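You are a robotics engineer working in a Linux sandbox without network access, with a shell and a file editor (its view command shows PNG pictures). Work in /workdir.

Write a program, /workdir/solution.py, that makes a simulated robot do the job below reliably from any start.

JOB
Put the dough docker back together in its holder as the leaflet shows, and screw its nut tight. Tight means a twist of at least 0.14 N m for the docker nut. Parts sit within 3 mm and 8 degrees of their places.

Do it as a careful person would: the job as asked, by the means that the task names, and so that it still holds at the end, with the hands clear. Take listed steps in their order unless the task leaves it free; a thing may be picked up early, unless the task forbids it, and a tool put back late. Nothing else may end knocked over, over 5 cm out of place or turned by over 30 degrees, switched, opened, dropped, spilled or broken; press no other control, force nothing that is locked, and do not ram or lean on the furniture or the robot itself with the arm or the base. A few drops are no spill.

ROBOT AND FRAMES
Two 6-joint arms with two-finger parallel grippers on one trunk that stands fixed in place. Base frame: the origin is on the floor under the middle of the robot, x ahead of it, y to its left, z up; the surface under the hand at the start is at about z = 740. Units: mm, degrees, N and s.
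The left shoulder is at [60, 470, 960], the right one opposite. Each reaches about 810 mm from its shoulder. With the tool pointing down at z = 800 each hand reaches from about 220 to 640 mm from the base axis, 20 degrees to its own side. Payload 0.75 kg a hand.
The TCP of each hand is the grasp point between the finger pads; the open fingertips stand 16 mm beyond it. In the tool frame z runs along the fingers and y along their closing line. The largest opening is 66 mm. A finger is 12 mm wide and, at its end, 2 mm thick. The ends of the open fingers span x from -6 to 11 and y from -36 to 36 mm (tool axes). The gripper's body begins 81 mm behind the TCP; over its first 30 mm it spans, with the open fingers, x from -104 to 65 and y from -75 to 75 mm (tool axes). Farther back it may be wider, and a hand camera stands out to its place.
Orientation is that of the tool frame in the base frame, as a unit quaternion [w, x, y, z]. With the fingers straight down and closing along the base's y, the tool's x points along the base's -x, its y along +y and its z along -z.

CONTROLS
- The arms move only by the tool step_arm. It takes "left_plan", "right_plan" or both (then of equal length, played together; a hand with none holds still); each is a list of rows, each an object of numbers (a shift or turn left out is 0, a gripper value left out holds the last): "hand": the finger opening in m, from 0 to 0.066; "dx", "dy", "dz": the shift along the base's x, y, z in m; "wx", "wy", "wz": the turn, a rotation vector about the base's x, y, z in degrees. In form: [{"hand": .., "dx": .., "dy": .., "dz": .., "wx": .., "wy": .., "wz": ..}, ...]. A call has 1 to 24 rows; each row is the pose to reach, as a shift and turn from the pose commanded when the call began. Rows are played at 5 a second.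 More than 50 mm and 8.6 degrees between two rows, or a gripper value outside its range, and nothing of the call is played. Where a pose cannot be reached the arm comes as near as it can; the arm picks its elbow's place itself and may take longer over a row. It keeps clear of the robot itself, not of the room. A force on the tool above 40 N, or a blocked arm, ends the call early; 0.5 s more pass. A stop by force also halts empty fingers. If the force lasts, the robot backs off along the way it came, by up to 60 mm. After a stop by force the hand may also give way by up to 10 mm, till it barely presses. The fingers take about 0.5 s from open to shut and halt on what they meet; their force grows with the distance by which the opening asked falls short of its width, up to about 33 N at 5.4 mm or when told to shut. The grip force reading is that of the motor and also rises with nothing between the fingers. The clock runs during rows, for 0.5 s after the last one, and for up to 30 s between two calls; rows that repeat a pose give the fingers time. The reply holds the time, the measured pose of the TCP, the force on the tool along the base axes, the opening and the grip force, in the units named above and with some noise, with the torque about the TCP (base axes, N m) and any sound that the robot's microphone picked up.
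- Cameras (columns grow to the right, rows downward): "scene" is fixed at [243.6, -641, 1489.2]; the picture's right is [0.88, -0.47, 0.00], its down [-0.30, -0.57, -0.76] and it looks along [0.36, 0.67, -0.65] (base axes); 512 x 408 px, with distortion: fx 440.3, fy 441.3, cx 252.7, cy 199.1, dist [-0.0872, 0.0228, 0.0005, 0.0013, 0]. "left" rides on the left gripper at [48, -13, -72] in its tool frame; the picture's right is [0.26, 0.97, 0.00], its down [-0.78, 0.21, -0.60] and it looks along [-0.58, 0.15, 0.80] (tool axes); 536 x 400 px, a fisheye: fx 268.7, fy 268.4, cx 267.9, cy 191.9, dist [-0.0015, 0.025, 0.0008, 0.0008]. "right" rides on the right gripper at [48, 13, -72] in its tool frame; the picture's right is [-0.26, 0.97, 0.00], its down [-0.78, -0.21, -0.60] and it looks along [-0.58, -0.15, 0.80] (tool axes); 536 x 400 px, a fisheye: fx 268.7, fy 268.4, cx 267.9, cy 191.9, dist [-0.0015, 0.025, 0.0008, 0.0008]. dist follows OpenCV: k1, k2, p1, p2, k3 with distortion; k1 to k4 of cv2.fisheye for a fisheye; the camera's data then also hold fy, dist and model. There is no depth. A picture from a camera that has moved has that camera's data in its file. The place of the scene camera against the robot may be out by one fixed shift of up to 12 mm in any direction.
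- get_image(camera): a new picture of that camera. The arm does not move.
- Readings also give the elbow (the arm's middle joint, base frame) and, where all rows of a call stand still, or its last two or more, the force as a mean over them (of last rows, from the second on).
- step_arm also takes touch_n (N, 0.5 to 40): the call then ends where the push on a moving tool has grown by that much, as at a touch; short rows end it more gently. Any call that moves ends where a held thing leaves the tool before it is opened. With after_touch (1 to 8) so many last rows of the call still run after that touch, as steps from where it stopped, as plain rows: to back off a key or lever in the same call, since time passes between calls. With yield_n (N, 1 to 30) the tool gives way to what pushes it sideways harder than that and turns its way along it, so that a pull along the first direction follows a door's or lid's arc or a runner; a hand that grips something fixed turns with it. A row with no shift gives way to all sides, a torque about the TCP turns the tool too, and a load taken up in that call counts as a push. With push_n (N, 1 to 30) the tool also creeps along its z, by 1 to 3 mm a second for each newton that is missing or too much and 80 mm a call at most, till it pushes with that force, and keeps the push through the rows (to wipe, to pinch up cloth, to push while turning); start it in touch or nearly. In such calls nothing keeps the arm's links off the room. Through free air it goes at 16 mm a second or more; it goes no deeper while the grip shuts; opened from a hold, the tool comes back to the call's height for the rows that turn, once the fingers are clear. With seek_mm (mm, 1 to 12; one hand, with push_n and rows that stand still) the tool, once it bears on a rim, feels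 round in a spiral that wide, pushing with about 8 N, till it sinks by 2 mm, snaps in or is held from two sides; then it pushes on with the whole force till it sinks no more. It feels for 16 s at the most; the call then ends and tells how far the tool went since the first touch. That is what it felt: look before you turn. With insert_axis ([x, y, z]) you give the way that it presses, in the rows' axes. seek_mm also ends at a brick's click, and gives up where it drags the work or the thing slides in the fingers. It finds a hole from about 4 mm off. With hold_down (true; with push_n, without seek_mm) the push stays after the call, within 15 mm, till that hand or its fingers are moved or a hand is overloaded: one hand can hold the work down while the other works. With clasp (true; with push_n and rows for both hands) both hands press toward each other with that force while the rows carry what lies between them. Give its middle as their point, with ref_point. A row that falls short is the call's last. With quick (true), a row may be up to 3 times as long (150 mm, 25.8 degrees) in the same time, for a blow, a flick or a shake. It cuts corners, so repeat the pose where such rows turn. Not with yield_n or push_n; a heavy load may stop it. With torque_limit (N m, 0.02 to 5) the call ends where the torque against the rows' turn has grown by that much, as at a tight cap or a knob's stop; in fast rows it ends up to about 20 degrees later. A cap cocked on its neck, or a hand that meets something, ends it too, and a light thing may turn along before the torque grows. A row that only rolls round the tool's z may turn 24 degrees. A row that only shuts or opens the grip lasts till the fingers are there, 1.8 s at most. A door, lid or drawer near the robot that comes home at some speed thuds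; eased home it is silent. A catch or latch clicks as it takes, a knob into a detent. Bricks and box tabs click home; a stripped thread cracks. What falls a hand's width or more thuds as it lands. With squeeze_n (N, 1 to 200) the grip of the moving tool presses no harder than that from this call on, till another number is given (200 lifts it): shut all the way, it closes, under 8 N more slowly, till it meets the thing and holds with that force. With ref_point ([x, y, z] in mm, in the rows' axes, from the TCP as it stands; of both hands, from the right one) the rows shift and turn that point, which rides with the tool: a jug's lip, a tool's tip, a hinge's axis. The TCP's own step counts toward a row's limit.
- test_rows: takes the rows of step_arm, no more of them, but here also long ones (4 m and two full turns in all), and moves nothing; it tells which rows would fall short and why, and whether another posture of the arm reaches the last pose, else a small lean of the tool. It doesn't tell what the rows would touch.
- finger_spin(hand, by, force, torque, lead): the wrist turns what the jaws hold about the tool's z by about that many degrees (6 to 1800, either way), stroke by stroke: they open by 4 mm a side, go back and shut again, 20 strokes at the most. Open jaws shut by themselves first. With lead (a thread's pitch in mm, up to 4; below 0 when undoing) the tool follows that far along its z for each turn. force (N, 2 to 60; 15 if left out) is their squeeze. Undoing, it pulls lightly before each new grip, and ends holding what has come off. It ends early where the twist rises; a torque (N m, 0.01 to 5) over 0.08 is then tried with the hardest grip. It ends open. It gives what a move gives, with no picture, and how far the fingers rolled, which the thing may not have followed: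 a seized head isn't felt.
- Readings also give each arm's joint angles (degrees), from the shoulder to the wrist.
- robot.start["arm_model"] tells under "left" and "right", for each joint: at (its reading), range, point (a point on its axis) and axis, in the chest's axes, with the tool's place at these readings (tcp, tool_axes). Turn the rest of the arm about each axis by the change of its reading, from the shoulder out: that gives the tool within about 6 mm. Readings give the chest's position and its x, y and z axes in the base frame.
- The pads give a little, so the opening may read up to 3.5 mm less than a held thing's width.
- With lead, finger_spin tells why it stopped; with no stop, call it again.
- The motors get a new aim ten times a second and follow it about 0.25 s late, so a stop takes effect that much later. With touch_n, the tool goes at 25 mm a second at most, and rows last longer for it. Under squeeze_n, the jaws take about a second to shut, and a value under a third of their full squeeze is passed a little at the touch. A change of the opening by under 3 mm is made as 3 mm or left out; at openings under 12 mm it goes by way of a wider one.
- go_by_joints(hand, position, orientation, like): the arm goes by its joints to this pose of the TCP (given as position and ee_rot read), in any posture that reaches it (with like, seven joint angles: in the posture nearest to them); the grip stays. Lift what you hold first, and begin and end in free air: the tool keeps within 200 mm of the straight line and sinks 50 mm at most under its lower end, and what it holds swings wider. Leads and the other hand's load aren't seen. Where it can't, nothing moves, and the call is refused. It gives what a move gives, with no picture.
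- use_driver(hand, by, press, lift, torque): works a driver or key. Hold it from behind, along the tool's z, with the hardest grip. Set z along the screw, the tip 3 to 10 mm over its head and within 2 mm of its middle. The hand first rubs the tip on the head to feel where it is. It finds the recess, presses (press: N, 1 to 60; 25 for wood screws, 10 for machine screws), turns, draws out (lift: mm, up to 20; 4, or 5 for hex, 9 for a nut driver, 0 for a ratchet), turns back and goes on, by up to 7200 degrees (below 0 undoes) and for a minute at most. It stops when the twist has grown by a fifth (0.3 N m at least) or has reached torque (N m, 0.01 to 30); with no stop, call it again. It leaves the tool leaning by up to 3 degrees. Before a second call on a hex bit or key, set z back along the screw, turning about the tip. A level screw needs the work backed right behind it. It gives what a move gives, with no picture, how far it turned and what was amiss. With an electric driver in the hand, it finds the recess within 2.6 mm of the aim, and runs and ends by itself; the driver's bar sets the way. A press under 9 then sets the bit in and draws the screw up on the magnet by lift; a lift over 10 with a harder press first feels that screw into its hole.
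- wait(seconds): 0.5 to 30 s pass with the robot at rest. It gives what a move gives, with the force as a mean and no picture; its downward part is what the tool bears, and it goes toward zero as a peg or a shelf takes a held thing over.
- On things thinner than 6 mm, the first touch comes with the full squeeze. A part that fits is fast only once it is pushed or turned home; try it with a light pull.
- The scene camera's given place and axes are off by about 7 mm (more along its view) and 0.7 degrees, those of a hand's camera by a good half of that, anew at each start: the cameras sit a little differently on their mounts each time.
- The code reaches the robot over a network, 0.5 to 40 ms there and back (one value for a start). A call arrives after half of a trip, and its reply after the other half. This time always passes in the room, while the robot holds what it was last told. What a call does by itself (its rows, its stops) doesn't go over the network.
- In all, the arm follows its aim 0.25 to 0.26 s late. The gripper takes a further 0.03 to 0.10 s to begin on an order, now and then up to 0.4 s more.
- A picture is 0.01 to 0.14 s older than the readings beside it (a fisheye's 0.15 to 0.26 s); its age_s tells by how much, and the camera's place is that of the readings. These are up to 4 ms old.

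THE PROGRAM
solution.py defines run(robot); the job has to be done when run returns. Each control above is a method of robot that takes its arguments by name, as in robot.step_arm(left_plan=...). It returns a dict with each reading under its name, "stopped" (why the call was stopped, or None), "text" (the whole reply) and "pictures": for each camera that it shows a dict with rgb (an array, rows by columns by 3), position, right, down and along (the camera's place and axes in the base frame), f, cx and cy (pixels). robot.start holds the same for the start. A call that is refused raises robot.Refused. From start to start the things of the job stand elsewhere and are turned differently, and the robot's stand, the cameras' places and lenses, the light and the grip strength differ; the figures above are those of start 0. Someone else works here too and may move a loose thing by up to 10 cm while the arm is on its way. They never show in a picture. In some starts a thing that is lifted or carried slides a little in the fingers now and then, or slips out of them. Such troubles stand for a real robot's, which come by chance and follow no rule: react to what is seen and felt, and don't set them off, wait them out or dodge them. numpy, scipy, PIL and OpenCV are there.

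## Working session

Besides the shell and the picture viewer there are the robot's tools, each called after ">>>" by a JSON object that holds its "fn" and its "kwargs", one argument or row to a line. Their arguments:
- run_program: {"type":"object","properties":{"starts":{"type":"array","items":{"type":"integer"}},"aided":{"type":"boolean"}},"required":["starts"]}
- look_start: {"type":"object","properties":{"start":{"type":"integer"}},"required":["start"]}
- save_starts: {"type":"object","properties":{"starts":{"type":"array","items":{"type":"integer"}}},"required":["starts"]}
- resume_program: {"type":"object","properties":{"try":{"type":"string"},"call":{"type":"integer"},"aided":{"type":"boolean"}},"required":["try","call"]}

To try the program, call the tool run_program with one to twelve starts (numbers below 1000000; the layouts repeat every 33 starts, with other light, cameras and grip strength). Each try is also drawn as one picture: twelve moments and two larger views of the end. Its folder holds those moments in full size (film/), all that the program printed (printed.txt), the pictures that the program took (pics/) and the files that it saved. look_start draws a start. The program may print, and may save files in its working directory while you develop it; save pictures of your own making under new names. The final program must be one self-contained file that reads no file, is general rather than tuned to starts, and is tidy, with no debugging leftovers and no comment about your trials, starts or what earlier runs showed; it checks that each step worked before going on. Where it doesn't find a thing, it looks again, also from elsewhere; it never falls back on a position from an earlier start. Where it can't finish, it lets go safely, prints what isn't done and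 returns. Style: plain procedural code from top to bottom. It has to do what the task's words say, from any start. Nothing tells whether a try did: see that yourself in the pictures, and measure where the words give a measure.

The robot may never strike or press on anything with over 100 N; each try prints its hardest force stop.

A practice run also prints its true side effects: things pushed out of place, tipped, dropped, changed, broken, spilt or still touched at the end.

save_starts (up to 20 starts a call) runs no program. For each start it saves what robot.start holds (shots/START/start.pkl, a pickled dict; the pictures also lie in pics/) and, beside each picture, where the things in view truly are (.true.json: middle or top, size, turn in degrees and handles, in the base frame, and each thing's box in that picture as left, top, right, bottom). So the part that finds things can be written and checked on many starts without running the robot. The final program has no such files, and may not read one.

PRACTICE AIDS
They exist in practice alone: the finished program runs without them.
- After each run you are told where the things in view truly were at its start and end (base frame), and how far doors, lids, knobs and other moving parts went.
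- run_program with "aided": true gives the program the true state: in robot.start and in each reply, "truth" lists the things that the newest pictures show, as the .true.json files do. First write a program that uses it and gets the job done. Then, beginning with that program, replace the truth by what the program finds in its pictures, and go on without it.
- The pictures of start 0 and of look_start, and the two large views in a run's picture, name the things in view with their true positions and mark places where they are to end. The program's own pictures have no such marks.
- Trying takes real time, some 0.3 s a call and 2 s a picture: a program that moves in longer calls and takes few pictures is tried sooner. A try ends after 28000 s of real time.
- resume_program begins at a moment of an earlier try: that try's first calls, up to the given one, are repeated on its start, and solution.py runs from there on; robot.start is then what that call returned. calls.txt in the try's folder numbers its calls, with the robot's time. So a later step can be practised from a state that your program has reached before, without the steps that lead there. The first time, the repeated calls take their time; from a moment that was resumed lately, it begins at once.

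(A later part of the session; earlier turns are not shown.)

>>> {"fn": "run_program", "kwargs": {
  "starts": [0,1,2,4,5,6,7,8,9,10,11,12],
  "aided": true
}}

```text
start 0: the program ran to its end; ended at 633 s after 379 calls; force stops 0; side effects: none; picture: runs/021_start0/film.png
truly, at the start (base frame, mm): pin wheel middle [366.0, 165.0, 747.0], turned -92.0 degrees; docker spacer middle [481.0, -79.0, 746.0], turned -116.0 degrees; pin wheel middle [455.0, 217.0, 747.0], turned -82.0 degrees; docker spacer middle [428.0, -136.0, 746.0], turned -67.0 degrees; pin wheel middle [549.0, 232.0, 747.0], turned -68.0 degrees; docker spacer middle [490.0, -133.0, 746.0], turned -85.0 degrees; pin wheel middle [645.0, 244.0, 747.0], turned -49.0 degrees; docker spacer middle [416.0, -190.0, 746.0], turned -70.0 degrees; pin wheel middle [679.0, 387.0, 747.0], turned -16.0 degrees; end collar middle [635.0, -178.0, 744.0], turned -83.0 degrees; docker nut middle [518.0, -279.0, 749.0], turned -98.0 degrees; docker frame middle [570.0, -18.0, 836.0], turned -90.0 degrees
truly, at the end (base frame, mm): pin wheel middle [570.0, 79.0, 866.0], turned -90.0 degrees; pin wheel middle [571.0, 79.0, 789.0], turned -90.0 degrees; pin wheel middle [570.0, 79.0, 815.0], turned -87.0 degrees; docker spacer middle [570.0, 80.0, 879.0], turned -63.0 degrees; pin wheel middle [571.0, 79.0, 841.0], turned -60.0 degrees; pin wheel middle [570.0, 79.0, 892.0], turned -60.0 degrees; end collar middle [570.0, 79.0, 904.0], turned -71.0 degrees; docker nut middle [570.0, 79.0, 925.0], turned -170.0 degrees; docker frame middle [570.0, -18.0, 836.0], turned -90.0 degrees
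Not done: the nut is not tight

start 1: the program ran to its end; ended at 346 s after 210 calls; force stops 0; side effects: none; picture: runs/021_start1/film.png
truly, at the start (base frame, mm): pin wheel middle [436.0, 218.0, 747.0], turned -81.0 degrees; docker spacer middle [442.0, -67.0, 746.0], turned -66.0 degrees; pin wheel middle [374.0, 322.0, 747.0], turned -63.0 degrees; docker spacer middle [487.0, -44.0, 746.0], turned -56.0 degrees; pin wheel middle [557.0, 259.0, 747.0], turned -61.0 degrees; docker spacer middle [435.0, -188.0, 746.0], turned -114.0 degrees; pin wheel middle [644.0, 243.0, 747.0], turned -44.0 degrees; docker spacer middle [673.0, -109.0, 746.0], turned -70.0 degrees; pin wheel middle [589.0, 405.0, 747.0], turned -46.0 degrees; end collar middle [663.0, -153.0, 744.0], turned -103.0 degrees; docker nut middle [602.0, -297.0, 749.0], turned -111.0 degrees; docker frame middle [570.0, -18.0, 836.0], turned -90.0 degrees
truly, at the end (base frame, mm): pin wheel middle [570.0, 81.0, 789.0], turned -90.0 degrees; pin wheel middle [570.0, 80.0, 867.0], turned -93.0 degrees; pin wheel middle [570.0, 80.0, 841.0], turned -98.0 degrees; pin wheel middle [570.0, 81.0, 815.0], turned -60.0 degrees; docker spacer middle [673.0, -109.0, 746.0], turned -70.0 degrees; pin wheel middle [589.0, 405.0, 747.0], turned -46.0 degrees; end collar middle [663.0, -153.0, 744.0], turned -103.0 degrees; docker nut middle [602.0, -297.0, 749.0], turned -111.0 degrees; docker frame middle [570.0, -17.0, 836.0], turned -90.0 degrees; leaflet middle [845.0, 104.0, 873.0], turned -80.0 degrees
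Not done: no spacer could be picked up; not fitted: spacer, wheel, collar, nut

start 2: the program ran to its end; ended at 521 s after 325 calls; force stops 0; side effects: none; picture: runs/021_start2/film.png
truly, at the start (base frame, mm): pin wheel middle [371.0, 203.0, 747.0], turned -121.0 degrees; docker spacer middle [479.0, 40.0, 746.0], turned -90.0 degrees; pin wheel middle [422.0, 340.0, 747.0], turned -98.0 degrees; docker spacer middle [395.0, -85.0, 746.0], turned -115.0 degrees; pin wheel middle [548.0, 234.0, 747.0], turned -84.0 degrees; docker spacer middle [487.0, -137.0, 746.0], turned -104.0 degrees; pin wheel middle [687.0, 231.0, 747.0], turned -67.0 degrees; docker spacer middle [633.0, -271.0, 746.0], turned -75.0 degrees; pin wheel middle [589.0, 332.0, 747.0], turned 3.0 degrees; end collar middle [686.0, -126.0, 744.0], turned -125.0 degrees; docker nut middle [457.0, -284.0, 749.0], turned -77.0 degrees; docker frame middle [570.0, -18.0, 836.0], turned -90.0 degrees
truly, at the end (base frame, mm): pin wheel middle [570.0, 80.0, 789.0], turned -120.0 degrees; pin wheel middle [570.0, 80.0, 892.0], turned -120.0 degrees; pin wheel middle [570.0, 80.0, 841.0], turned 60.0 degrees; docker spacer middle [570.0, 80.0, 879.0], turned -83.0 degrees; pin wheel middle [570.0, 80.0, 866.0], turned -91.0 degrees; pin wheel middle [570.0, 80.0, 815.0], turned -30.0 degrees; end collar middle [686.0, -126.0, 744.0], turned -125.0 degrees; docker nut middle [457.0, -284.0, 749.0], turned -77.0 degrees; docker frame middle [570.0, -18.0, 836.0], turned -90.0 degrees
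Not done: no collar could be picked up; not fitted: collar, nut

start 4: the program ran to its end; ended at 624 s after 371 calls; force stops 0; side effects: none; picture: runs/021_start4/film.png
truly, at the start (base frame, mm): pin wheel middle [451.0, 160.0, 747.0], turned -119.0 degrees; docker spacer middle [470.0, 36.0, 746.0], turned -59.0 degrees; pin wheel middle [461.0, 336.0, 747.0], turned -95.0 degrees; docker spacer middle [457.0, -166.0, 746.0], turned -100.0 degrees; pin wheel middle [558.0, 250.0, 747.0], turned -71.0 degrees; docker spacer middle [396.0, -145.0, 746.0], turned -70.0 degrees; pin wheel middle [647.0, 193.0, 747.0], turned -53.0 degrees; docker spacer middle [593.0, -239.0, 746.0], turned -113.0 degrees; pin wheel middle [685.0, 361.0, 747.0], turned -59.0 degrees; end collar middle [582.0, -179.0, 744.0], turned -91.0 degrees; docker nut middle [376.0, -233.0, 749.0], turned -101.0 degrees; docker frame middle [570.0, -18.0, 836.0], turned -90.0 degrees
truly, at the end (base frame, mm): pin wheel middle [570.0, 80.0, 789.0], turned -120.0 degrees; pin wheel middle [570.0, 80.0, 892.0], turned -121.0 degrees; pin wheel middle [570.0, 80.0, 866.0], turned -91.0 degrees; pin wheel middle [570.0, 80.0, 815.0], turned -60.0 degrees; pin wheel middle [570.0, 81.0, 841.0], turned -90.0 degrees; end collar middle [570.0, 80.0, 904.0], turned -76.0 degrees; docker nut middle [570.0, 80.0, 925.0], turned 175.0 degrees; docker frame middle [570.0, -17.0, 836.0], turned -90.0 degrees
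Not done: the nut is not tight

start 5: the program ran to its end; ended at 722 s after 448 calls; force stops 0; side effects: none; picture: runs/021_start5/film.png
truly, at the start (base frame, mm): pin wheel middle [379.0, 169.0, 747.0], turned -94.0 degrees; docker spacer middle [425.0, -61.0, 746.0], turned -94.0 degrees; pin wheel middle [426.0, 303.0, 747.0], turned -107.0 degrees; docker spacer middle [487.0, -90.0, 746.0], turned -84.0 degrees; pin wheel middle [525.0, 273.0, 747.0], turned -76.0 degrees; docker spacer middle [509.0, -270.0, 746.0], turned -99.0 degrees; pin wheel middle [620.0, 206.0, 747.0], turned -57.0 degrees; docker spacer middle [626.0, -199.0, 746.0], turned -97.0 degrees; pin wheel middle [555.0, 364.0, 747.0], turned 5.0 degrees; end collar middle [707.0, -217.0, 744.0], turned -103.0 degrees; docker nut middle [398.0, -285.0, 749.0], turned -110.0 degrees; docker frame middle [570.0, -18.0, 836.0], turned -90.0 degrees
truly, at the end (base frame, mm): pin wheel middle [570.0, 80.0, 789.0], turned -91.0 degrees; pin wheel middle [570.0, 80.0, 866.0], turned -120.0 degrees; pin wheel middle [570.0, 80.0, 841.0], turned -90.0 degrees; pin wheel middle [570.0, 80.0, 815.0], turned -60.0 degrees; pin wheel middle [570.0, 80.0, 892.0], turned -30.0 degrees; end collar middle [570.0, 80.0, 904.0], turned 121.0 degrees; docker nut middle [570.0, 80.0, 925.0], turned 172.0 degrees; docker frame middle [570.0, -18.0, 836.0], turned -90.0 degrees; leaflet middle [838.0, 140.0, 873.0], turned -77.0 degrees
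Not done: the nut is not tight

start 6: the program ran to its end; ended at 677 s after 405 calls; force stops 0; side effects: none; picture: runs/021_start6/film.png
truly, at the start (base frame, mm): pin wheel middle [431.0, 187.0, 747.0], turned -71.0 degrees; docker spacer middle [533.0, -182.0, 746.0], turned -96.0 degrees; pin wheel middle [463.0, 286.0, 747.0], turned -39.0 degrees; docker spacer middle [443.0, -97.0, 746.0], turned -55.0 degrees; pin wheel middle [558.0, 223.0, 747.0], turned -69.0 degrees; docker spacer middle [417.0, -196.0, 746.0], turned -88.0 degrees; pin wheel middle [652.0, 258.0, 747.0], turned -36.0 degrees; docker spacer middle [489.0, -194.0, 746.0], turned -72.0 degrees; pin wheel middle [694.0, 379.0, 747.0], turned 4.0 degrees; end collar middle [671.0, -201.0, 744.0], turned -117.0 degrees; docker nut middle [624.0, -320.0, 749.0], turned -58.0 degrees; docker frame middle [570.0, -18.0, 836.0], turned -90.0 degrees
truly, at the end (base frame, mm): pin wheel middle [570.0, 80.0, 841.0], turned -92.0 degrees; docker spacer middle [570.0, 80.0, 879.0], turned -67.0 degrees; pin wheel middle [570.0, 80.0, 892.0], turned -61.0 degrees; pin wheel middle [570.0, 81.0, 789.0], turned -91.0 degrees; pin wheel middle [570.0, 81.0, 815.0], turned -61.0 degrees; pin wheel middle [570.0, 80.0, 866.0], turned -29.0 degrees; end collar middle [570.0, 80.0, 904.0], turned -82.0 degrees; docker nut middle [570.0, 80.0, 925.0], turned -121.0 degrees; docker frame middle [570.0, -17.0, 836.0], turned -90.0 degrees; leaflet middle [832.0, 70.0, 873.0], turned -87.0 degrees
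Not done: the nut is not tight

start 7: the program ran to its end; ended at 679 s after 418 calls; force stops 0; side effects: none; picture: runs/021_start7/film.png
truly, at the start (base frame, mm): pin wheel middle [396.0, 86.0, 747.0], turned -105.0 degrees; docker spacer middle [445.0, -54.0, 746.0], turned -66.0 degrees; pin wheel middle [442.0, 228.0, 747.0], turned -83.0 degrees; docker spacer middle [530.0, -166.0, 746.0], turned -117.0 degrees; pin wheel middle [551.0, 229.0, 747.0], turned -87.0 degrees; docker spacer middle [356.0, -111.0, 746.0], turned -59.0 degrees; pin wheel middle [674.0, 225.0, 747.0], turned -41.0 degrees; docker spacer middle [460.0, -133.0, 746.0], turned -55.0 degrees; pin wheel middle [550.0, 362.0, 747.0], turned -5.0 degrees; end collar middle [714.0, -196.0, 744.0], turned -67.0 degrees; docker nut middle [605.0, -332.0, 749.0], turned -86.0 degrees; docker frame middle [570.0, -18.0, 836.0], turned -90.0 degrees
truly, at the end (base frame, mm): pin wheel middle [570.0, 80.0, 815.0], turned -90.0 degrees; pin wheel middle [570.0, 80.0, 841.0], turned -90.0 degrees; pin wheel middle [570.0, 81.0, 789.0], turned -90.0 degrees; pin wheel middle [570.0, 81.0, 892.0], turned -60.0 degrees; pin wheel middle [570.0, 80.0, 866.0], turned -31.0 degrees; end collar middle [570.0, 80.0, 904.0], turned 12.0 degrees; docker nut middle [570.0, 80.0, 925.0], turned -149.0 degrees; docker frame middle [570.0, -17.0, 836.0], turned -90.0 degrees
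Not done: the nut is not tight

start 8: the program ran to its end; ended at 639 s after 385 calls; force stops 0; side effects: none; picture: runs/021_start8/film.png
truly, at the start (base frame, mm): pin wheel middle [394.0, 153.0, 747.0], turned -81.0 degrees; docker spacer middle [572.0, -179.0, 746.0], turned -74.0 degrees; pin wheel middle [424.0, 351.0, 747.0], turned -98.0 degrees; docker spacer middle [479.0, -106.0, 746.0], turned -113.0 degrees; pin wheel middle [542.0, 266.0, 747.0], turned -86.0 degrees; docker spacer middle [460.0, -181.0, 746.0], turned -101.0 degrees; pin wheel middle [635.0, 255.0, 747.0], turned -47.0 degrees; docker spacer middle [432.0, -96.0, 746.0], turned -75.0 degrees; pin wheel middle [671.0, 389.0, 747.0], turned -34.0 degrees; end collar middle [643.0, -145.0, 744.0], turned -125.0 degrees; docker nut middle [525.0, -313.0, 749.0], turned -66.0 degrees; docker frame middle [570.0, -18.0, 836.0], turned -90.0 degrees
truly, at the end (base frame, mm): pin wheel middle [570.0, 80.0, 815.0], turned -90.0 degrees; pin wheel middle [570.0, 80.0, 892.0], turned -120.0 degrees; pin wheel middle [570.0, 80.0, 841.0], turned -120.0 degrees; pin wheel middle [570.0, 80.0, 789.0], turned -60.0 degrees; pin wheel middle [570.0, 80.0, 866.0], turned -60.0 degrees; end collar middle [570.0, 80.0, 904.0], turned -127.0 degrees; docker nut middle [570.0, 80.0, 925.0], turned -135.0 degrees; docker frame middle [570.0, -18.0, 836.0], turned -90.0 degrees
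Not done: the nut is not tight

start 9: the program ran to its end; ended at 571 s after 366 calls; force stops 0; side effects: none; picture: runs/021_start9/film.png
truly, at the start (base frame, mm): pin wheel middle [476.0, 174.0, 747.0], turned -63.0 degrees; docker spacer middle [422.0, 10.0, 746.0], turned -82.0 degrees; pin wheel middle [358.0, 297.0, 747.0], turned -49.0 degrees; docker spacer middle [381.0, -71.0, 746.0], turned -107.0 degrees; pin wheel middle [474.0, 263.0, 747.0], turned -88.0 degrees; docker spacer middle [598.0, -232.0, 746.0], turned -99.0 degrees; pin wheel middle [579.0, 222.0, 747.0], turned -82.0 degrees; docker spacer middle [534.0, -177.0, 746.0], turned -109.0 degrees; pin wheel middle [683.0, 353.0, 747.0], turned -26.0 degrees; end collar middle [661.0, -202.0, 744.0], turned -69.0 degrees; docker nut middle [380.0, -187.0, 749.0], turned -74.0 degrees; docker frame middle [570.0, -18.0, 836.0], turned -90.0 degrees
truly, at the end (base frame, mm): pin wheel middle [570.0, 80.0, 789.0], turned -60.0 degrees; pin wheel middle [570.0, 80.0, 892.0], turned -61.0 degrees; pin wheel middle [570.0, 81.0, 866.0], turned -122.0 degrees; pin wheel middle [570.0, 80.0, 815.0], turned -90.0 degrees; pin wheel middle [570.0, 80.0, 841.0], turned -60.0 degrees; end collar middle [570.0, 80.0, 904.0], turned -30.0 degrees; docker nut middle [380.0, -187.0, 749.0], turned -74.0 degrees; docker frame middle [570.0, -17.0, 836.0], turned -90.0 degrees
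Not done: no nut could be picked up; not fitted: nut

start 10: the program ran to its end; ended at 619 s after 373 calls; force stops 0; side effects: none; picture: runs/021_start10/film.png
truly, at the start (base frame, mm): pin wheel middle [424.0, 94.0, 747.0], turned -97.0 degrees; docker spacer middle [450.0, -32.0, 746.0], turned -77.0 degrees; pin wheel middle [351.0, 231.0, 747.0], turned -57.0 degrees; docker spacer middle [392.0, -102.0, 746.0], turned -98.0 degrees; pin wheel middle [450.0, 237.0, 747.0], turned -81.0 degrees; docker spacer middle [353.0, -148.0, 746.0], turned -77.0 degrees; pin wheel middle [555.0, 242.0, 747.0], turned -42.0 degrees; docker spacer middle [469.0, -190.0, 746.0], turned -75.0 degrees; pin wheel middle [728.0, 319.0, 747.0], turned -70.0 degrees; end collar middle [593.0, -174.0, 744.0], turned -119.0 degrees; docker nut middle [421.0, -262.0, 749.0], turned -72.0 degrees; docker frame middle [570.0, -18.0, 836.0], turned -90.0 degrees
truly, at the end (base frame, mm): pin wheel middle [570.0, 81.0, 892.0], turned 180.0 degrees; pin wheel middle [570.0, 80.0, 841.0], turned -119.0 degrees; pin wheel middle [570.0, 80.0, 789.0], turned -90.0 degrees; pin wheel middle [570.0, 80.0, 815.0], turned -60.0 degrees; pin wheel middle [570.0, 80.0, 866.0], turned -91.0 degrees; end collar middle [570.0, 80.0, 904.0], turned -120.0 degrees; docker nut middle [570.0, 80.0, 925.0], turned -151.0 degrees; docker frame middle [570.0, -17.0, 836.0], turned -90.0 degrees; leaflet middle [816.0, 15.0, 873.0], turned -86.0 degrees
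Not done: the nut is not tight

start 11: the program ran to its end; ended at 597 s after 370 calls; force stops 0; side effects: none; picture: runs/021_start11/film.png
truly, at the start (base frame, mm): pin wheel middle [422.0, 120.0, 747.0], turned -77.0 degrees; docker spacer middle [476.0, -11.0, 746.0], turned -86.0 degrees; pin wheel middle [398.0, 218.0, 747.0], turned -43.0 degrees; docker spacer middle [406.0, -25.0, 746.0], turned -73.0 degrees; pin wheel middle [495.0, 236.0, 747.0], turned -83.0 degrees; docker spacer middle [522.0, -271.0, 746.0], turned -70.0 degrees; pin wheel middle [590.0, 230.0, 747.0], turned -87.0 degrees; docker spacer middle [428.0, -227.0, 746.0], turned -125.0 degrees; pin wheel middle [608.0, 341.0, 747.0], turned -65.0 degrees; end collar middle [544.0, -173.0, 744.0], turned -67.0 degrees; docker nut middle [465.0, -309.0, 749.0], turned -95.0 degrees; docker frame middle [570.0, -18.0, 836.0], turned -90.0 degrees
truly, at the end (base frame, mm): pin wheel middle [570.0, 80.0, 866.0], turned -90.0 degrees; pin wheel middle [570.0, 80.0, 789.0], turned -59.0 degrees; pin wheel middle [570.0, 80.0, 815.0], turned -89.0 degrees; pin wheel middle [570.0, 80.0, 841.0], turned -121.0 degrees; pin wheel middle [570.0, 80.0, 892.0], turned -91.0 degrees; end collar middle [570.0, 80.0, 904.0], turned -51.0 degrees; docker nut middle [570.0, 80.0, 925.0], turned -165.0 degrees; docker frame middle [570.0, -17.0, 836.0], turned -90.0 degrees
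Not done: the nut is not tight

start 12: the program ran to its end; ended at 298 s after 191 calls; force stops 0; side effects: none; picture: runs/021_start12/film.png
truly, at the start (base frame, mm): pin wheel middle [388.0, 227.0, 747.0], turned -91.0 degrees; docker spacer middle [415.0, 0.0, 746.0], turned -57.0 degrees; pin wheel middle [357.0, 310.0, 747.0], turned -84.0 degrees; docker spacer middle [409.0, -64.0, 746.0], turned -78.0 degrees; pin wheel middle [473.0, 294.0, 747.0], turned -90.0 degrees; docker spacer middle [480.0, -228.0, 746.0], turned -67.0 degrees; pin wheel middle [666.0, 185.0, 747.0], turned -69.0 degrees; docker spacer middle [589.0, -169.0, 746.0], turned -118.0 degrees; pin wheel middle [636.0, 339.0, 747.0], turned -5.0 degrees; end collar middle [645.0, -117.0, 744.0], turned -105.0 degrees; docker nut middle [594.0, -333.0, 749.0], turned -77.0 degrees; docker frame middle [570.0, -18.0, 836.0], turned -90.0 degrees
truly, at the end (base frame, mm): pin wheel middle [570.0, 79.0, 831.0], turned -91.0 degrees; docker spacer middle [415.0, 0.0, 746.0], turned -57.0 degrees; pin wheel middle [570.0, 80.0, 803.0], turned -90.0 degrees; docker spacer middle [409.0, -64.0, 746.0], turned -78.0 degrees; pin wheel middle [570.0, 80.0, 789.0], turned -120.0 degrees; docker spacer middle [480.0, -228.0, 746.0], turned -67.0 degrees; pin wheel middle [666.0, 185.0, 747.0], turned -69.0 degrees; docker spacer middle [589.0, -169.0, 746.0], turned -118.0 degrees; pin wheel middle [570.0, 79.0, 817.0], turned -31.0 degrees; end collar middle [645.0, -117.0, 744.0], turned -105.0 degrees; docker nut middle [594.0, -333.0, 749.0], turned -77.0 degrees; docker frame middle [570.0, -18.0, 836.0], turned -90.0 degrees
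Not done: the wheel would not go on the axle; not fitted: wheel, spacer, wheel, spacer, wheel, spacer, wheel, spacer, wheel, collar, nut
```

```bash
cd /workdir/dev; for s in 1 2 9 12; do echo == $s; python3 brief.py 021_start$s | tail -n 5 | cut -c1-260; done; echo; for s in 0 1 2 4 5 6 7 8 9 10 11 12; do echo == $s; python3 brief.py 021_start$s | grep -E 'STOP|HEARD|search|start_nut' | cut -c1-300; done
```

```text
== 1
186 t308 l inspect P48
188 t312 l pick P49 P50 gap29.2 w(372,321,747)t0
198 t329 l stack P51 [w(570,81,938)t1>w(568,81,901)t1 F-2] [w(568,81,901)t1>w(569,81,876)t1 F0] rel w(570,80,867)t0 P52
207 t343 l inspect P53
209 t345 l park
== 2
280 t458 r search P67 P68 P69 P70 P71 P72 P73 P74 P75 P76 P77
302 t487 l pick P78 P79 gap29.2 w(376,372,748)t1
310 t501 l stack P80 [w(570,80,939)t1>w(569,80,903)t1 F-0] [w(569,80,903)t1>w(568,80,893)t1 F-0] rel w(570,80,892)t0 P81
322 t518 l inspect P82
324 t521 l park
== 9
357 t561 l pick P93
359 t563 l fetch P94
361 t564 l pick P95
363 t565 l fetch P96
365 t570 l park
== 12
157 t250 l inspect P42
159 t253 l pick P43 P44 gap29.3 w(412,73,748)t2
170 t269 l stack P45 [w(567,81,927)t5>w(573,79,917)t2 F-1] P46 [w(573,78,938)t1>w(573,79,914)t11 F0] [w(573,79,914)t11>w(573,79,907)t10 F3] STOP184( the force on the tool) rel w(570,79,831)t0 P47
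188 t296 l inspect P48
190 t298 l park

== 0
351 t588 l start_nut P80 [n(568,74,938)t1>n(571,73,928)t1 F6] P81 [n(571,80,939)t0>n(572,80,925)t1 F3] rel n(570,80,925)t0
== 1
== 2
45 t73 l stack P18 [w(570,80,940)t1>w(570,80,905)t0 F-1] [w(570,80,905)t0>w(570,80,877)t0 F-0] rel w(570,81,789)t0 HEARD(thud) P19
90 t144 l stack STOP90( the held thing left t)
280 t458 r search P67 P68 P69 P70 P71 P72 P73 P74 P75 P76 P77
== 4
260 t439 r pick P67 P68 gap23.7 c(582,-178,745)t0 STOP270( the held thing left t)
340 t573 l start_nut P83 [n(570,73,938)t0>n(572,73,928)t1 F6] P84 [n(569,80,936)t0>n(572,80,925)t1 F6] rel n(570,80,925)t0
== 5
42 t68 l stack P18 [w(570,80,938)t1>w(571,79,905)t0 F0] [w(571,79,905)t0>w(569,80,876)t0 F-1] rel w(570,80,789)t0 HEARD(thud) P19
309 t512 l stack STOP309( the held thing left t)
312 t517 r search P73 P74 P75 P76 P77 P78 P79 P80 P81 P82 P83
334 t547 l pick P84 P85 gap23.8 c(471,-22,745)t180 STOP342( the held thing left t)
401 t649 l start_nut P97 [n(573,76,939)t1>n(575,74,928)t1 F6] P98 [n(573,82,937)t1>n(576,81,928)t1 F5] P99 [n(574,82,941)t0>n(576,82,928)t3 F6] P100 [n(574,81,941)t4>n(578,82,928)t6 F6] P101 [n(573,83,939)t7>n(576,83,928)t5 F8] P102 [n(572,84,939)t7>n(575,84,928)t6 F6] P103 [n(572,82,940)t6>n(571,80
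== 6
374 t626 l start_nut P86 [n(568,73,945)t0>n(571,73,928)t2 F9] P87 [n(569,81,934)t0>n(572,80,925)t1 F6] rel n(570,80,925)t0
== 7
46 t75 l stack P18 [w(569,80,940)t1>w(570,81,901)t1 F-0] [w(570,81,901)t1>w(568,81,874)t0 F0] rel w(570,80,789)t0 HEARD(thud) P19
315 t516 l stack STOP315( the held thing left t)
318 t521 r search P76 P77 P78 P79 P80 P81 P82 P83 P84 P85 P86
390 t634 l start_nut P97 [n(569,74,939)t1>n(571,73,928)t2 F6] P98 [n(569,80,938)t0>n(572,80,925)t1 F4] rel n(570,80,925)t0
== 8
355 t591 l start_nut P80 [n(569,73,940)t1>n(572,72,928)t1 F9] P81 [n(569,80,936)t1>n(572,80,925)t1 F8] rel n(570,80,925)t0
== 9
47 t75 l stack P18 [w(569,81,938)t1>w(569,81,899)t1 F-2] [w(569,81,899)t1>w(569,80,874)t1 F0] rel w(570,80,789)t0 HEARD(thud) P19
187 t308 l pick P49 P50 gap29.2 w(473,264,748)t1 STOP196( the held thing left t)
199 t324 l pick P52 P53 gap29.2 w(358,297,748)t2 STOP208( the held thing left t)
== 10
139 t225 l stack STOP139( the held thing left t) HEARD(thud)
150 t244 l stack STOP150( the held thing left t)
344 t573 l start_nut P81 [n(569,74,940)t1>n(571,73,928)t1 F5] P82 [n(569,79,937)t1>n(571,80,925)t0 F6] rel n(570,80,925)t0
== 11
340 t549 l start_nut P80 [n(568,74,940)t1>n(571,73,928)t1 F7] P81 [n(569,82,935)t1>n(571,80,925)t0 F5] rel n(570,80,925)t0
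== 12
98 t157 l set_down STOP103( the force on the tool) rel w(414,75,747)t0 P30
116 t187 l stack P33 [w(572,78,933)t2>w(576,76,926)t3 F8] P34 [w(573,78,941)t4>w(573,79,915)t13 F1] [w(573,79,915)t13>w(573,79,908)t11 F4] STOP127( the force on the tool) rel w(570,80,803)t0 HEARD(thud) P35
170 t269 l stack P45 [w(567,81,927)t5>w(573,79,917)t2 F-1] P46 [w(573,78,938)t1>w(573,79,914)t11 F0] [w(573,79,914)t11>w(573,79,907)t10 F3] STOP184( the force on the tool) rel w(570,79,831)t0 P47
```

```bash
cd /workdir; ls; ls src dev; wc -l src/*.py; cat src/build.sh src/bx.sh; cat src/p0.py
```

```text
dev
pics
runs
shots
solution.py
src
start0
dev:
an1.py
an10.py
an11.py
an12.py
an13.py
an14.py
an15.py
an16.py
an17.py
an18.py
an19.py
an2.py
an20.py
an21.py
an3.py
an4.py
an5.py
an6.py
an7.py
an8.py
an9.py
arms1.pkl
arms10.pkl
arms2.pkl
arms7.pkl
brief.py
calls.py
cam.py
cover.py
cover2.py
dry.py
e1.py
e2.py
e3.py
e4.py
embed.py
fing.py
free.pkl
inhand.py
kin.py
lib0.py
mont.py
obs.pkl
rec.py
show.py
tru.py
vis0.py

src:
build.sh
bx.sh
devtail.py
p0.py
p1.py
p1_old.py
p2.py
p3.py
p4.py
saved.py
short.py
x1.py
x10.py
x2.py
x3.py
x4.py
x5.py
x6.py
x7.py
x8.py
x9.py
xs.py
   33 src/devtail.py
  205 src/p0.py
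  214 src/p1.py
  215 src/p1_old.py
  130 src/p2.py
  228 src/p3.py
  187 src/p4.py
    1 src/saved.py
    1 src/short.py
   17 src/x1.py
   50 src/x10.py
   58 src/x2.py
   28 src/x3.py
   43 src/x4.py
   17 src/x5.py
    7 src/x6.py
   54 src/x7.py
   13 src/x8.py
   47 src/x9.py
   11 src/xs.py
 1559 total
cd /workdir/src; cat p0.py p1.py p2.py p3.py p4.py devtail.py > ../solution.py; python3 -c "import ast;ast.parse(open('../solution.py').read())"
cd /workdir/src; cat p0.py p1.py p2.py p3.py p4.py saved.py $1 devtail.py > ../solution.py; python3 -c "import ast;ast.parse(open('../solution.py').read())"
"""Reassemble the dough docker in its holder and screw its nut tight.

Only the left arm reaches over the axle, and only with a leaning tool. It works with its
camera above the fingertips. The right arm brings over the parts that lie too far for it.
Lengths are in mm, angles in degrees.
"""
import cv2
import numpy as np
from scipy import ndimage
from scipy.optimize import least_squares
from scipy.spatial.transform import Rotation

TABLE = 740.0
UP = np.array([0.0, 0.0, 1.0])
ORDER = ["wheel", "spacer"] * 4 + ["wheel", "collar", "nut"]
WIDTH = {"wheel": 57.0, "spacer": 22.0, "collar": 25.0, "nut": 28.0}
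BODY = {"wheel": 15.2, "spacer": 10.8, "collar": 12.5, "nut": 14.0}     # radius without pins
HEIGHT = {"wheel": 14.0, "spacer": 12.0, "collar": 9.0, "nut": 18.0}
BORE = {"wheel": 4.3, "spacer": 4.3, "collar": 4.3, "nut": 3.3}         # radius
GRIP = {"wheel": 8.0, "spacer": 1.5, "collar": 1.2, "nut": 1.5}         # fingertips over its underside
FLANGE = TABLE + 42         # top of the flange that the first wheel lies on
AXLE_TIP = TABLE + 179
AXLE_ALONG = 79.0           # from the middle of the holder
HOLDER_BOXES = np.array([   # opposite corners, from the holder's middle on the table
    [(-132, -46, 0), (132, 46, 13)],        # plate
    [(0, -20, 0), (104, 20, 30)],           # socket
    [(-107, -24, 0), (-78, 24, 113)],       # post
    [(-128, -14, 89), (30, 14, 118)],       # handle
    [(19, -5, 0), (30, 5, 108)],            # rod
    [(74, -5, 0), (84, 5, 180)]])           # axle
JOINTS = [0, 1, 3, 4, 5, 6]
PLAY = np.array([0.1, 0.9, 0.3, 0.13, 0.15, 0.06])     # how far friction keeps a joint off its aim
OPEN = 66.0
SQUEEZE = 22.0              # N, to carry a part
TWIST = 0.22                # N m, well over the 0.14 that count as tight
STROKES = 80                # at most, to screw the nut down
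STRETCH = 601.0             # farthest that the wrist goes from the shoulder
HOVER = 60.0                # height from which a part is looked at and to which it is lifted
TIPS = np.array([2.5, 0.0, 15.3])       # middle of the fingertips in the tool frame


# ---------------------------------------------------------------- geometry of the arms

def turn(vector):
    return cv2.Rodrigues(np.radians(np.asarray(vector, float)))[0]


def turn_of(matrix):
    return Rotation.from_matrix(matrix).as_rotvec(degrees=True)


def apart(a, b):
    """Level distance between points."""
    return np.linalg.norm(np.asarray(a)[..., :2] - np.asarray(b)[..., :2], axis=-1)


def new_arm(start, side):
    model = start["arm_model"][side]
    chest, axes = np.array(start["chest position"]), np.array(start["chest axes"])
    hinges = np.array(model["axis"])[JOINTS] @ axes
    arm = {
        "side": side,
        "pivots": np.array(model["point"])[JOINTS] @ axes + chest,
        "hinges": hinges / np.linalg.norm(hinges, axis=1, keepdims=True),
        "zero": np.array(model["at"])[JOINTS],
        "range": np.array(model["range"])[JOINTS],
        "tcp": np.array(model["tcp"]) @ axes + chest,
        "axes": Rotation.from_matrix((np.array(model["tool_axes"]) @ axes).T).as_matrix(),
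        "roll": 180.0 if side == "left" else 0.0,
        "offset": np.zeros(6),      # true joint angles less their readings
        "mount": np.zeros(6),       # shift of the camera on the hand, and its turn about the fingertips
        "play": np.zeros(6),        # commanded joint angles less their readings
        "load": None,               # the part in the hand: kind, lean, and its top in the tool frame
    }
    note(arm, start)
    return arm


def forward(arm, joints):
    """Place and axes of the tool at these joint readings, and their Jacobian."""
    rot, shift, hinges, pivots = np.eye(3), np.zeros(3), [], []
    for hinge, pivot, angle in zip(arm["hinges"], arm["pivots"], joints + arm["offset"] - arm["zero"]):
        hinges.append(rot @ hinge)
        pivots.append(rot @ pivot + shift)
        step = turn(hinge * angle)
        shift = shift + rot @ (pivot - step @ pivot)
        rot = rot @ step
    point = rot @ arm["tcp"] + shift
    jacobian = np.vstack([np.radians(np.cross(hinges, point - np.array(pivots))).T, np.array(hinges).T])
    return point, rot @ arm["axes"], jacobian


def inverse(arm, point, axes, joints):
    """Joint readings for a pose, found from the given ones; None where there are none."""
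    for _ in range(40):
        now, now_axes, jacobian = forward(arm, joints)
        error = np.r_[point - now, turn_of(axes @ now_axes.T)]
        if np.abs(error).max() < 0.01:
            return joints
        step = np.linalg.solve(jacobian.T @ jacobian + 1e-4 * np.eye(6), jacobian.T @ error)
        joints = joints + step * min(1.0, 20.0 / np.abs(step).max())
    return None


def note(arm, reply):
    """Take an arm's readings from a reply."""
    side = arm["side"]
    joints = np.array(reply[side + "_joint angles"])[JOINTS]
    axes = Rotation.from_quat(np.roll(reply[side + "_ee_rot"], -1)).as_matrix()
    point, coarse, jacobian = forward(dict(arm, offset=0), joints)
    error = np.r_[reply[side + "_position"] - point, turn_of(axes @ coarse.T)]
    arm["joints"] = joints + np.linalg.solve(jacobian.T @ jacobian + 0.3 * np.eye(6), jacobian.T @ error)
    arm["gap"] = reply[side + "_finger_gap"]


def pose(arm):
    return forward(arm, arm["joints"])[:2]


def bearing(arm, point):
    """Direction of a point from the arm's shoulder."""
    x, y = point[:2] - arm["pivots"][0, :2]
    return np.degrees(np.arctan2(y, x))


def leaning(arm, heading, lean):
    """Tool axes with the fingers leaning from straight down toward a heading, closing level."""
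    return turn(heading * UP) @ turn([0, -lean, 0]) @ turn(arm["roll"] * UP) @ np.diag([-1.0, 1.0, -1.0])


def route(arm, joints, point, axes, step):
    """Joint readings along a sweep about the shoulder to a pose; None if it is out of reach."""
    shoulder = arm["pivots"][0]
    start, start_axes, _ = forward(arm, joints)
    first, last = bearing(arm, start), bearing(arm, point)
    near, far = turn(-first * UP) @ (start - shoulder), turn(-last * UP) @ (point - shoulder)
    local = turn(-first * UP) @ start_axes
    swing = turn_of(turn(-last * UP) @ axes @ local.T)
    count = int(max(np.linalg.norm(point - start) / step, (np.linalg.norm(swing) + abs(last - first)) / 5.5)) + 1
    path = []
    for share in np.arange(1, count + 1) / count:
        about = turn((first + share * (last - first)) * UP)
        joints = inverse(arm, shoulder + about @ (near + share * (far - near)),
                         about @ turn(share * swing) @ local, joints)
        if joints is None or np.any(joints < arm["range"][:, 0] + 2) or np.any(joints > arm["range"][:, 1] - 2):
            return None
        path.append(joints)
    return path


# ---------------------------------------------------------------- moving

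def follow(robot, arm, path, gap=None, rest=2, pressing=False, **options):
    """Move through joint readings, leading each moving joint by its play. Returns the last reply."""
    path = np.array(path)
    lead = PLAY * np.clip(np.diff(path, axis=0, prepend=[arm["joints"]]) / 0.12, -1, 1)
    aims = list(path + lead) + [path[-1] + lead[-1]] + [path[-1]] * (rest - 1)
    aim = arm["joints"] + arm["play"]
    for first in range(0, len(aims), 24):
        origin, origin_axes, _ = forward(dict(arm, offset=0), aim)
        rows = []
        for aim in aims[first:first + 24]:
            point, axes, _ = forward(dict(arm, offset=0), aim)
            values = np.r_[(point - origin) / 1000, turn_of(axes @ origin_axes.T)]
            rows.append(dict(zip(("dx", "dy", "dz", "wx", "wy", "wz"), values.tolist())))
            if gap is not None:
                rows[-1]["hand"] = float(gap) / 1000
        reply = robot.step_arm(**{arm["side"] + "_plan": rows}, **options)
        note(arm, reply)
        if reply["stopped"]:
            arm["play"] = np.zeros(6)
            return reply
    arm["play"] = (aim - arm["joints"]) * (1.0 if pressing else 0.5)
    return reply


def move(robot, arm, point, axes=None, step=24.0, **options):
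    """Move the tool to a pose. Returns the reply, or None if the pose is out of reach."""
    path = route(arm, arm["joints"], np.asarray(point, float), pose(arm)[1] if axes is None else axes, step)
    return path and follow(robot, arm, path, **options)


def settle(robot, arm, point, axes, within=0.8, tries=4):
    """Trim the tool's place without the shoulder, whose play is too large for fine work."""
    for _ in range(tries):
        now, now_axes, jacobian = forward(arm, arm["joints"])
        if apart(point, now) < within and abs(point[2] - now[2]) < 4:
            return
        if np.linalg.norm(point - now) > 9:
            move(robot, arm, point, axes, step=6)
            continue
        weight = np.array([1, 1, 0.15, 0.6, 0.6, 0.6])
        jacobian = jacobian * weight[:, None] * [1, 0, 1, 1, 1, 1]
        error = weight * np.r_[point - now, turn_of(axes @ now_axes.T)]
        step = np.linalg.solve(jacobian.T @ jacobian + 0.02 * np.eye(6), jacobian.T @ error)
        follow(robot, arm, [arm["joints"] + step * share for share in (0.5, 1.0)])


def set_gap(robot, arm, gap, **options):
    """Work the fingers while the arm's aim stays as it is."""
    reply = robot.step_arm(**{arm["side"] + "_plan": [{"hand": float(gap) / 1000}] * 3}, **options)
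    note(arm, reply)
    return reply
```

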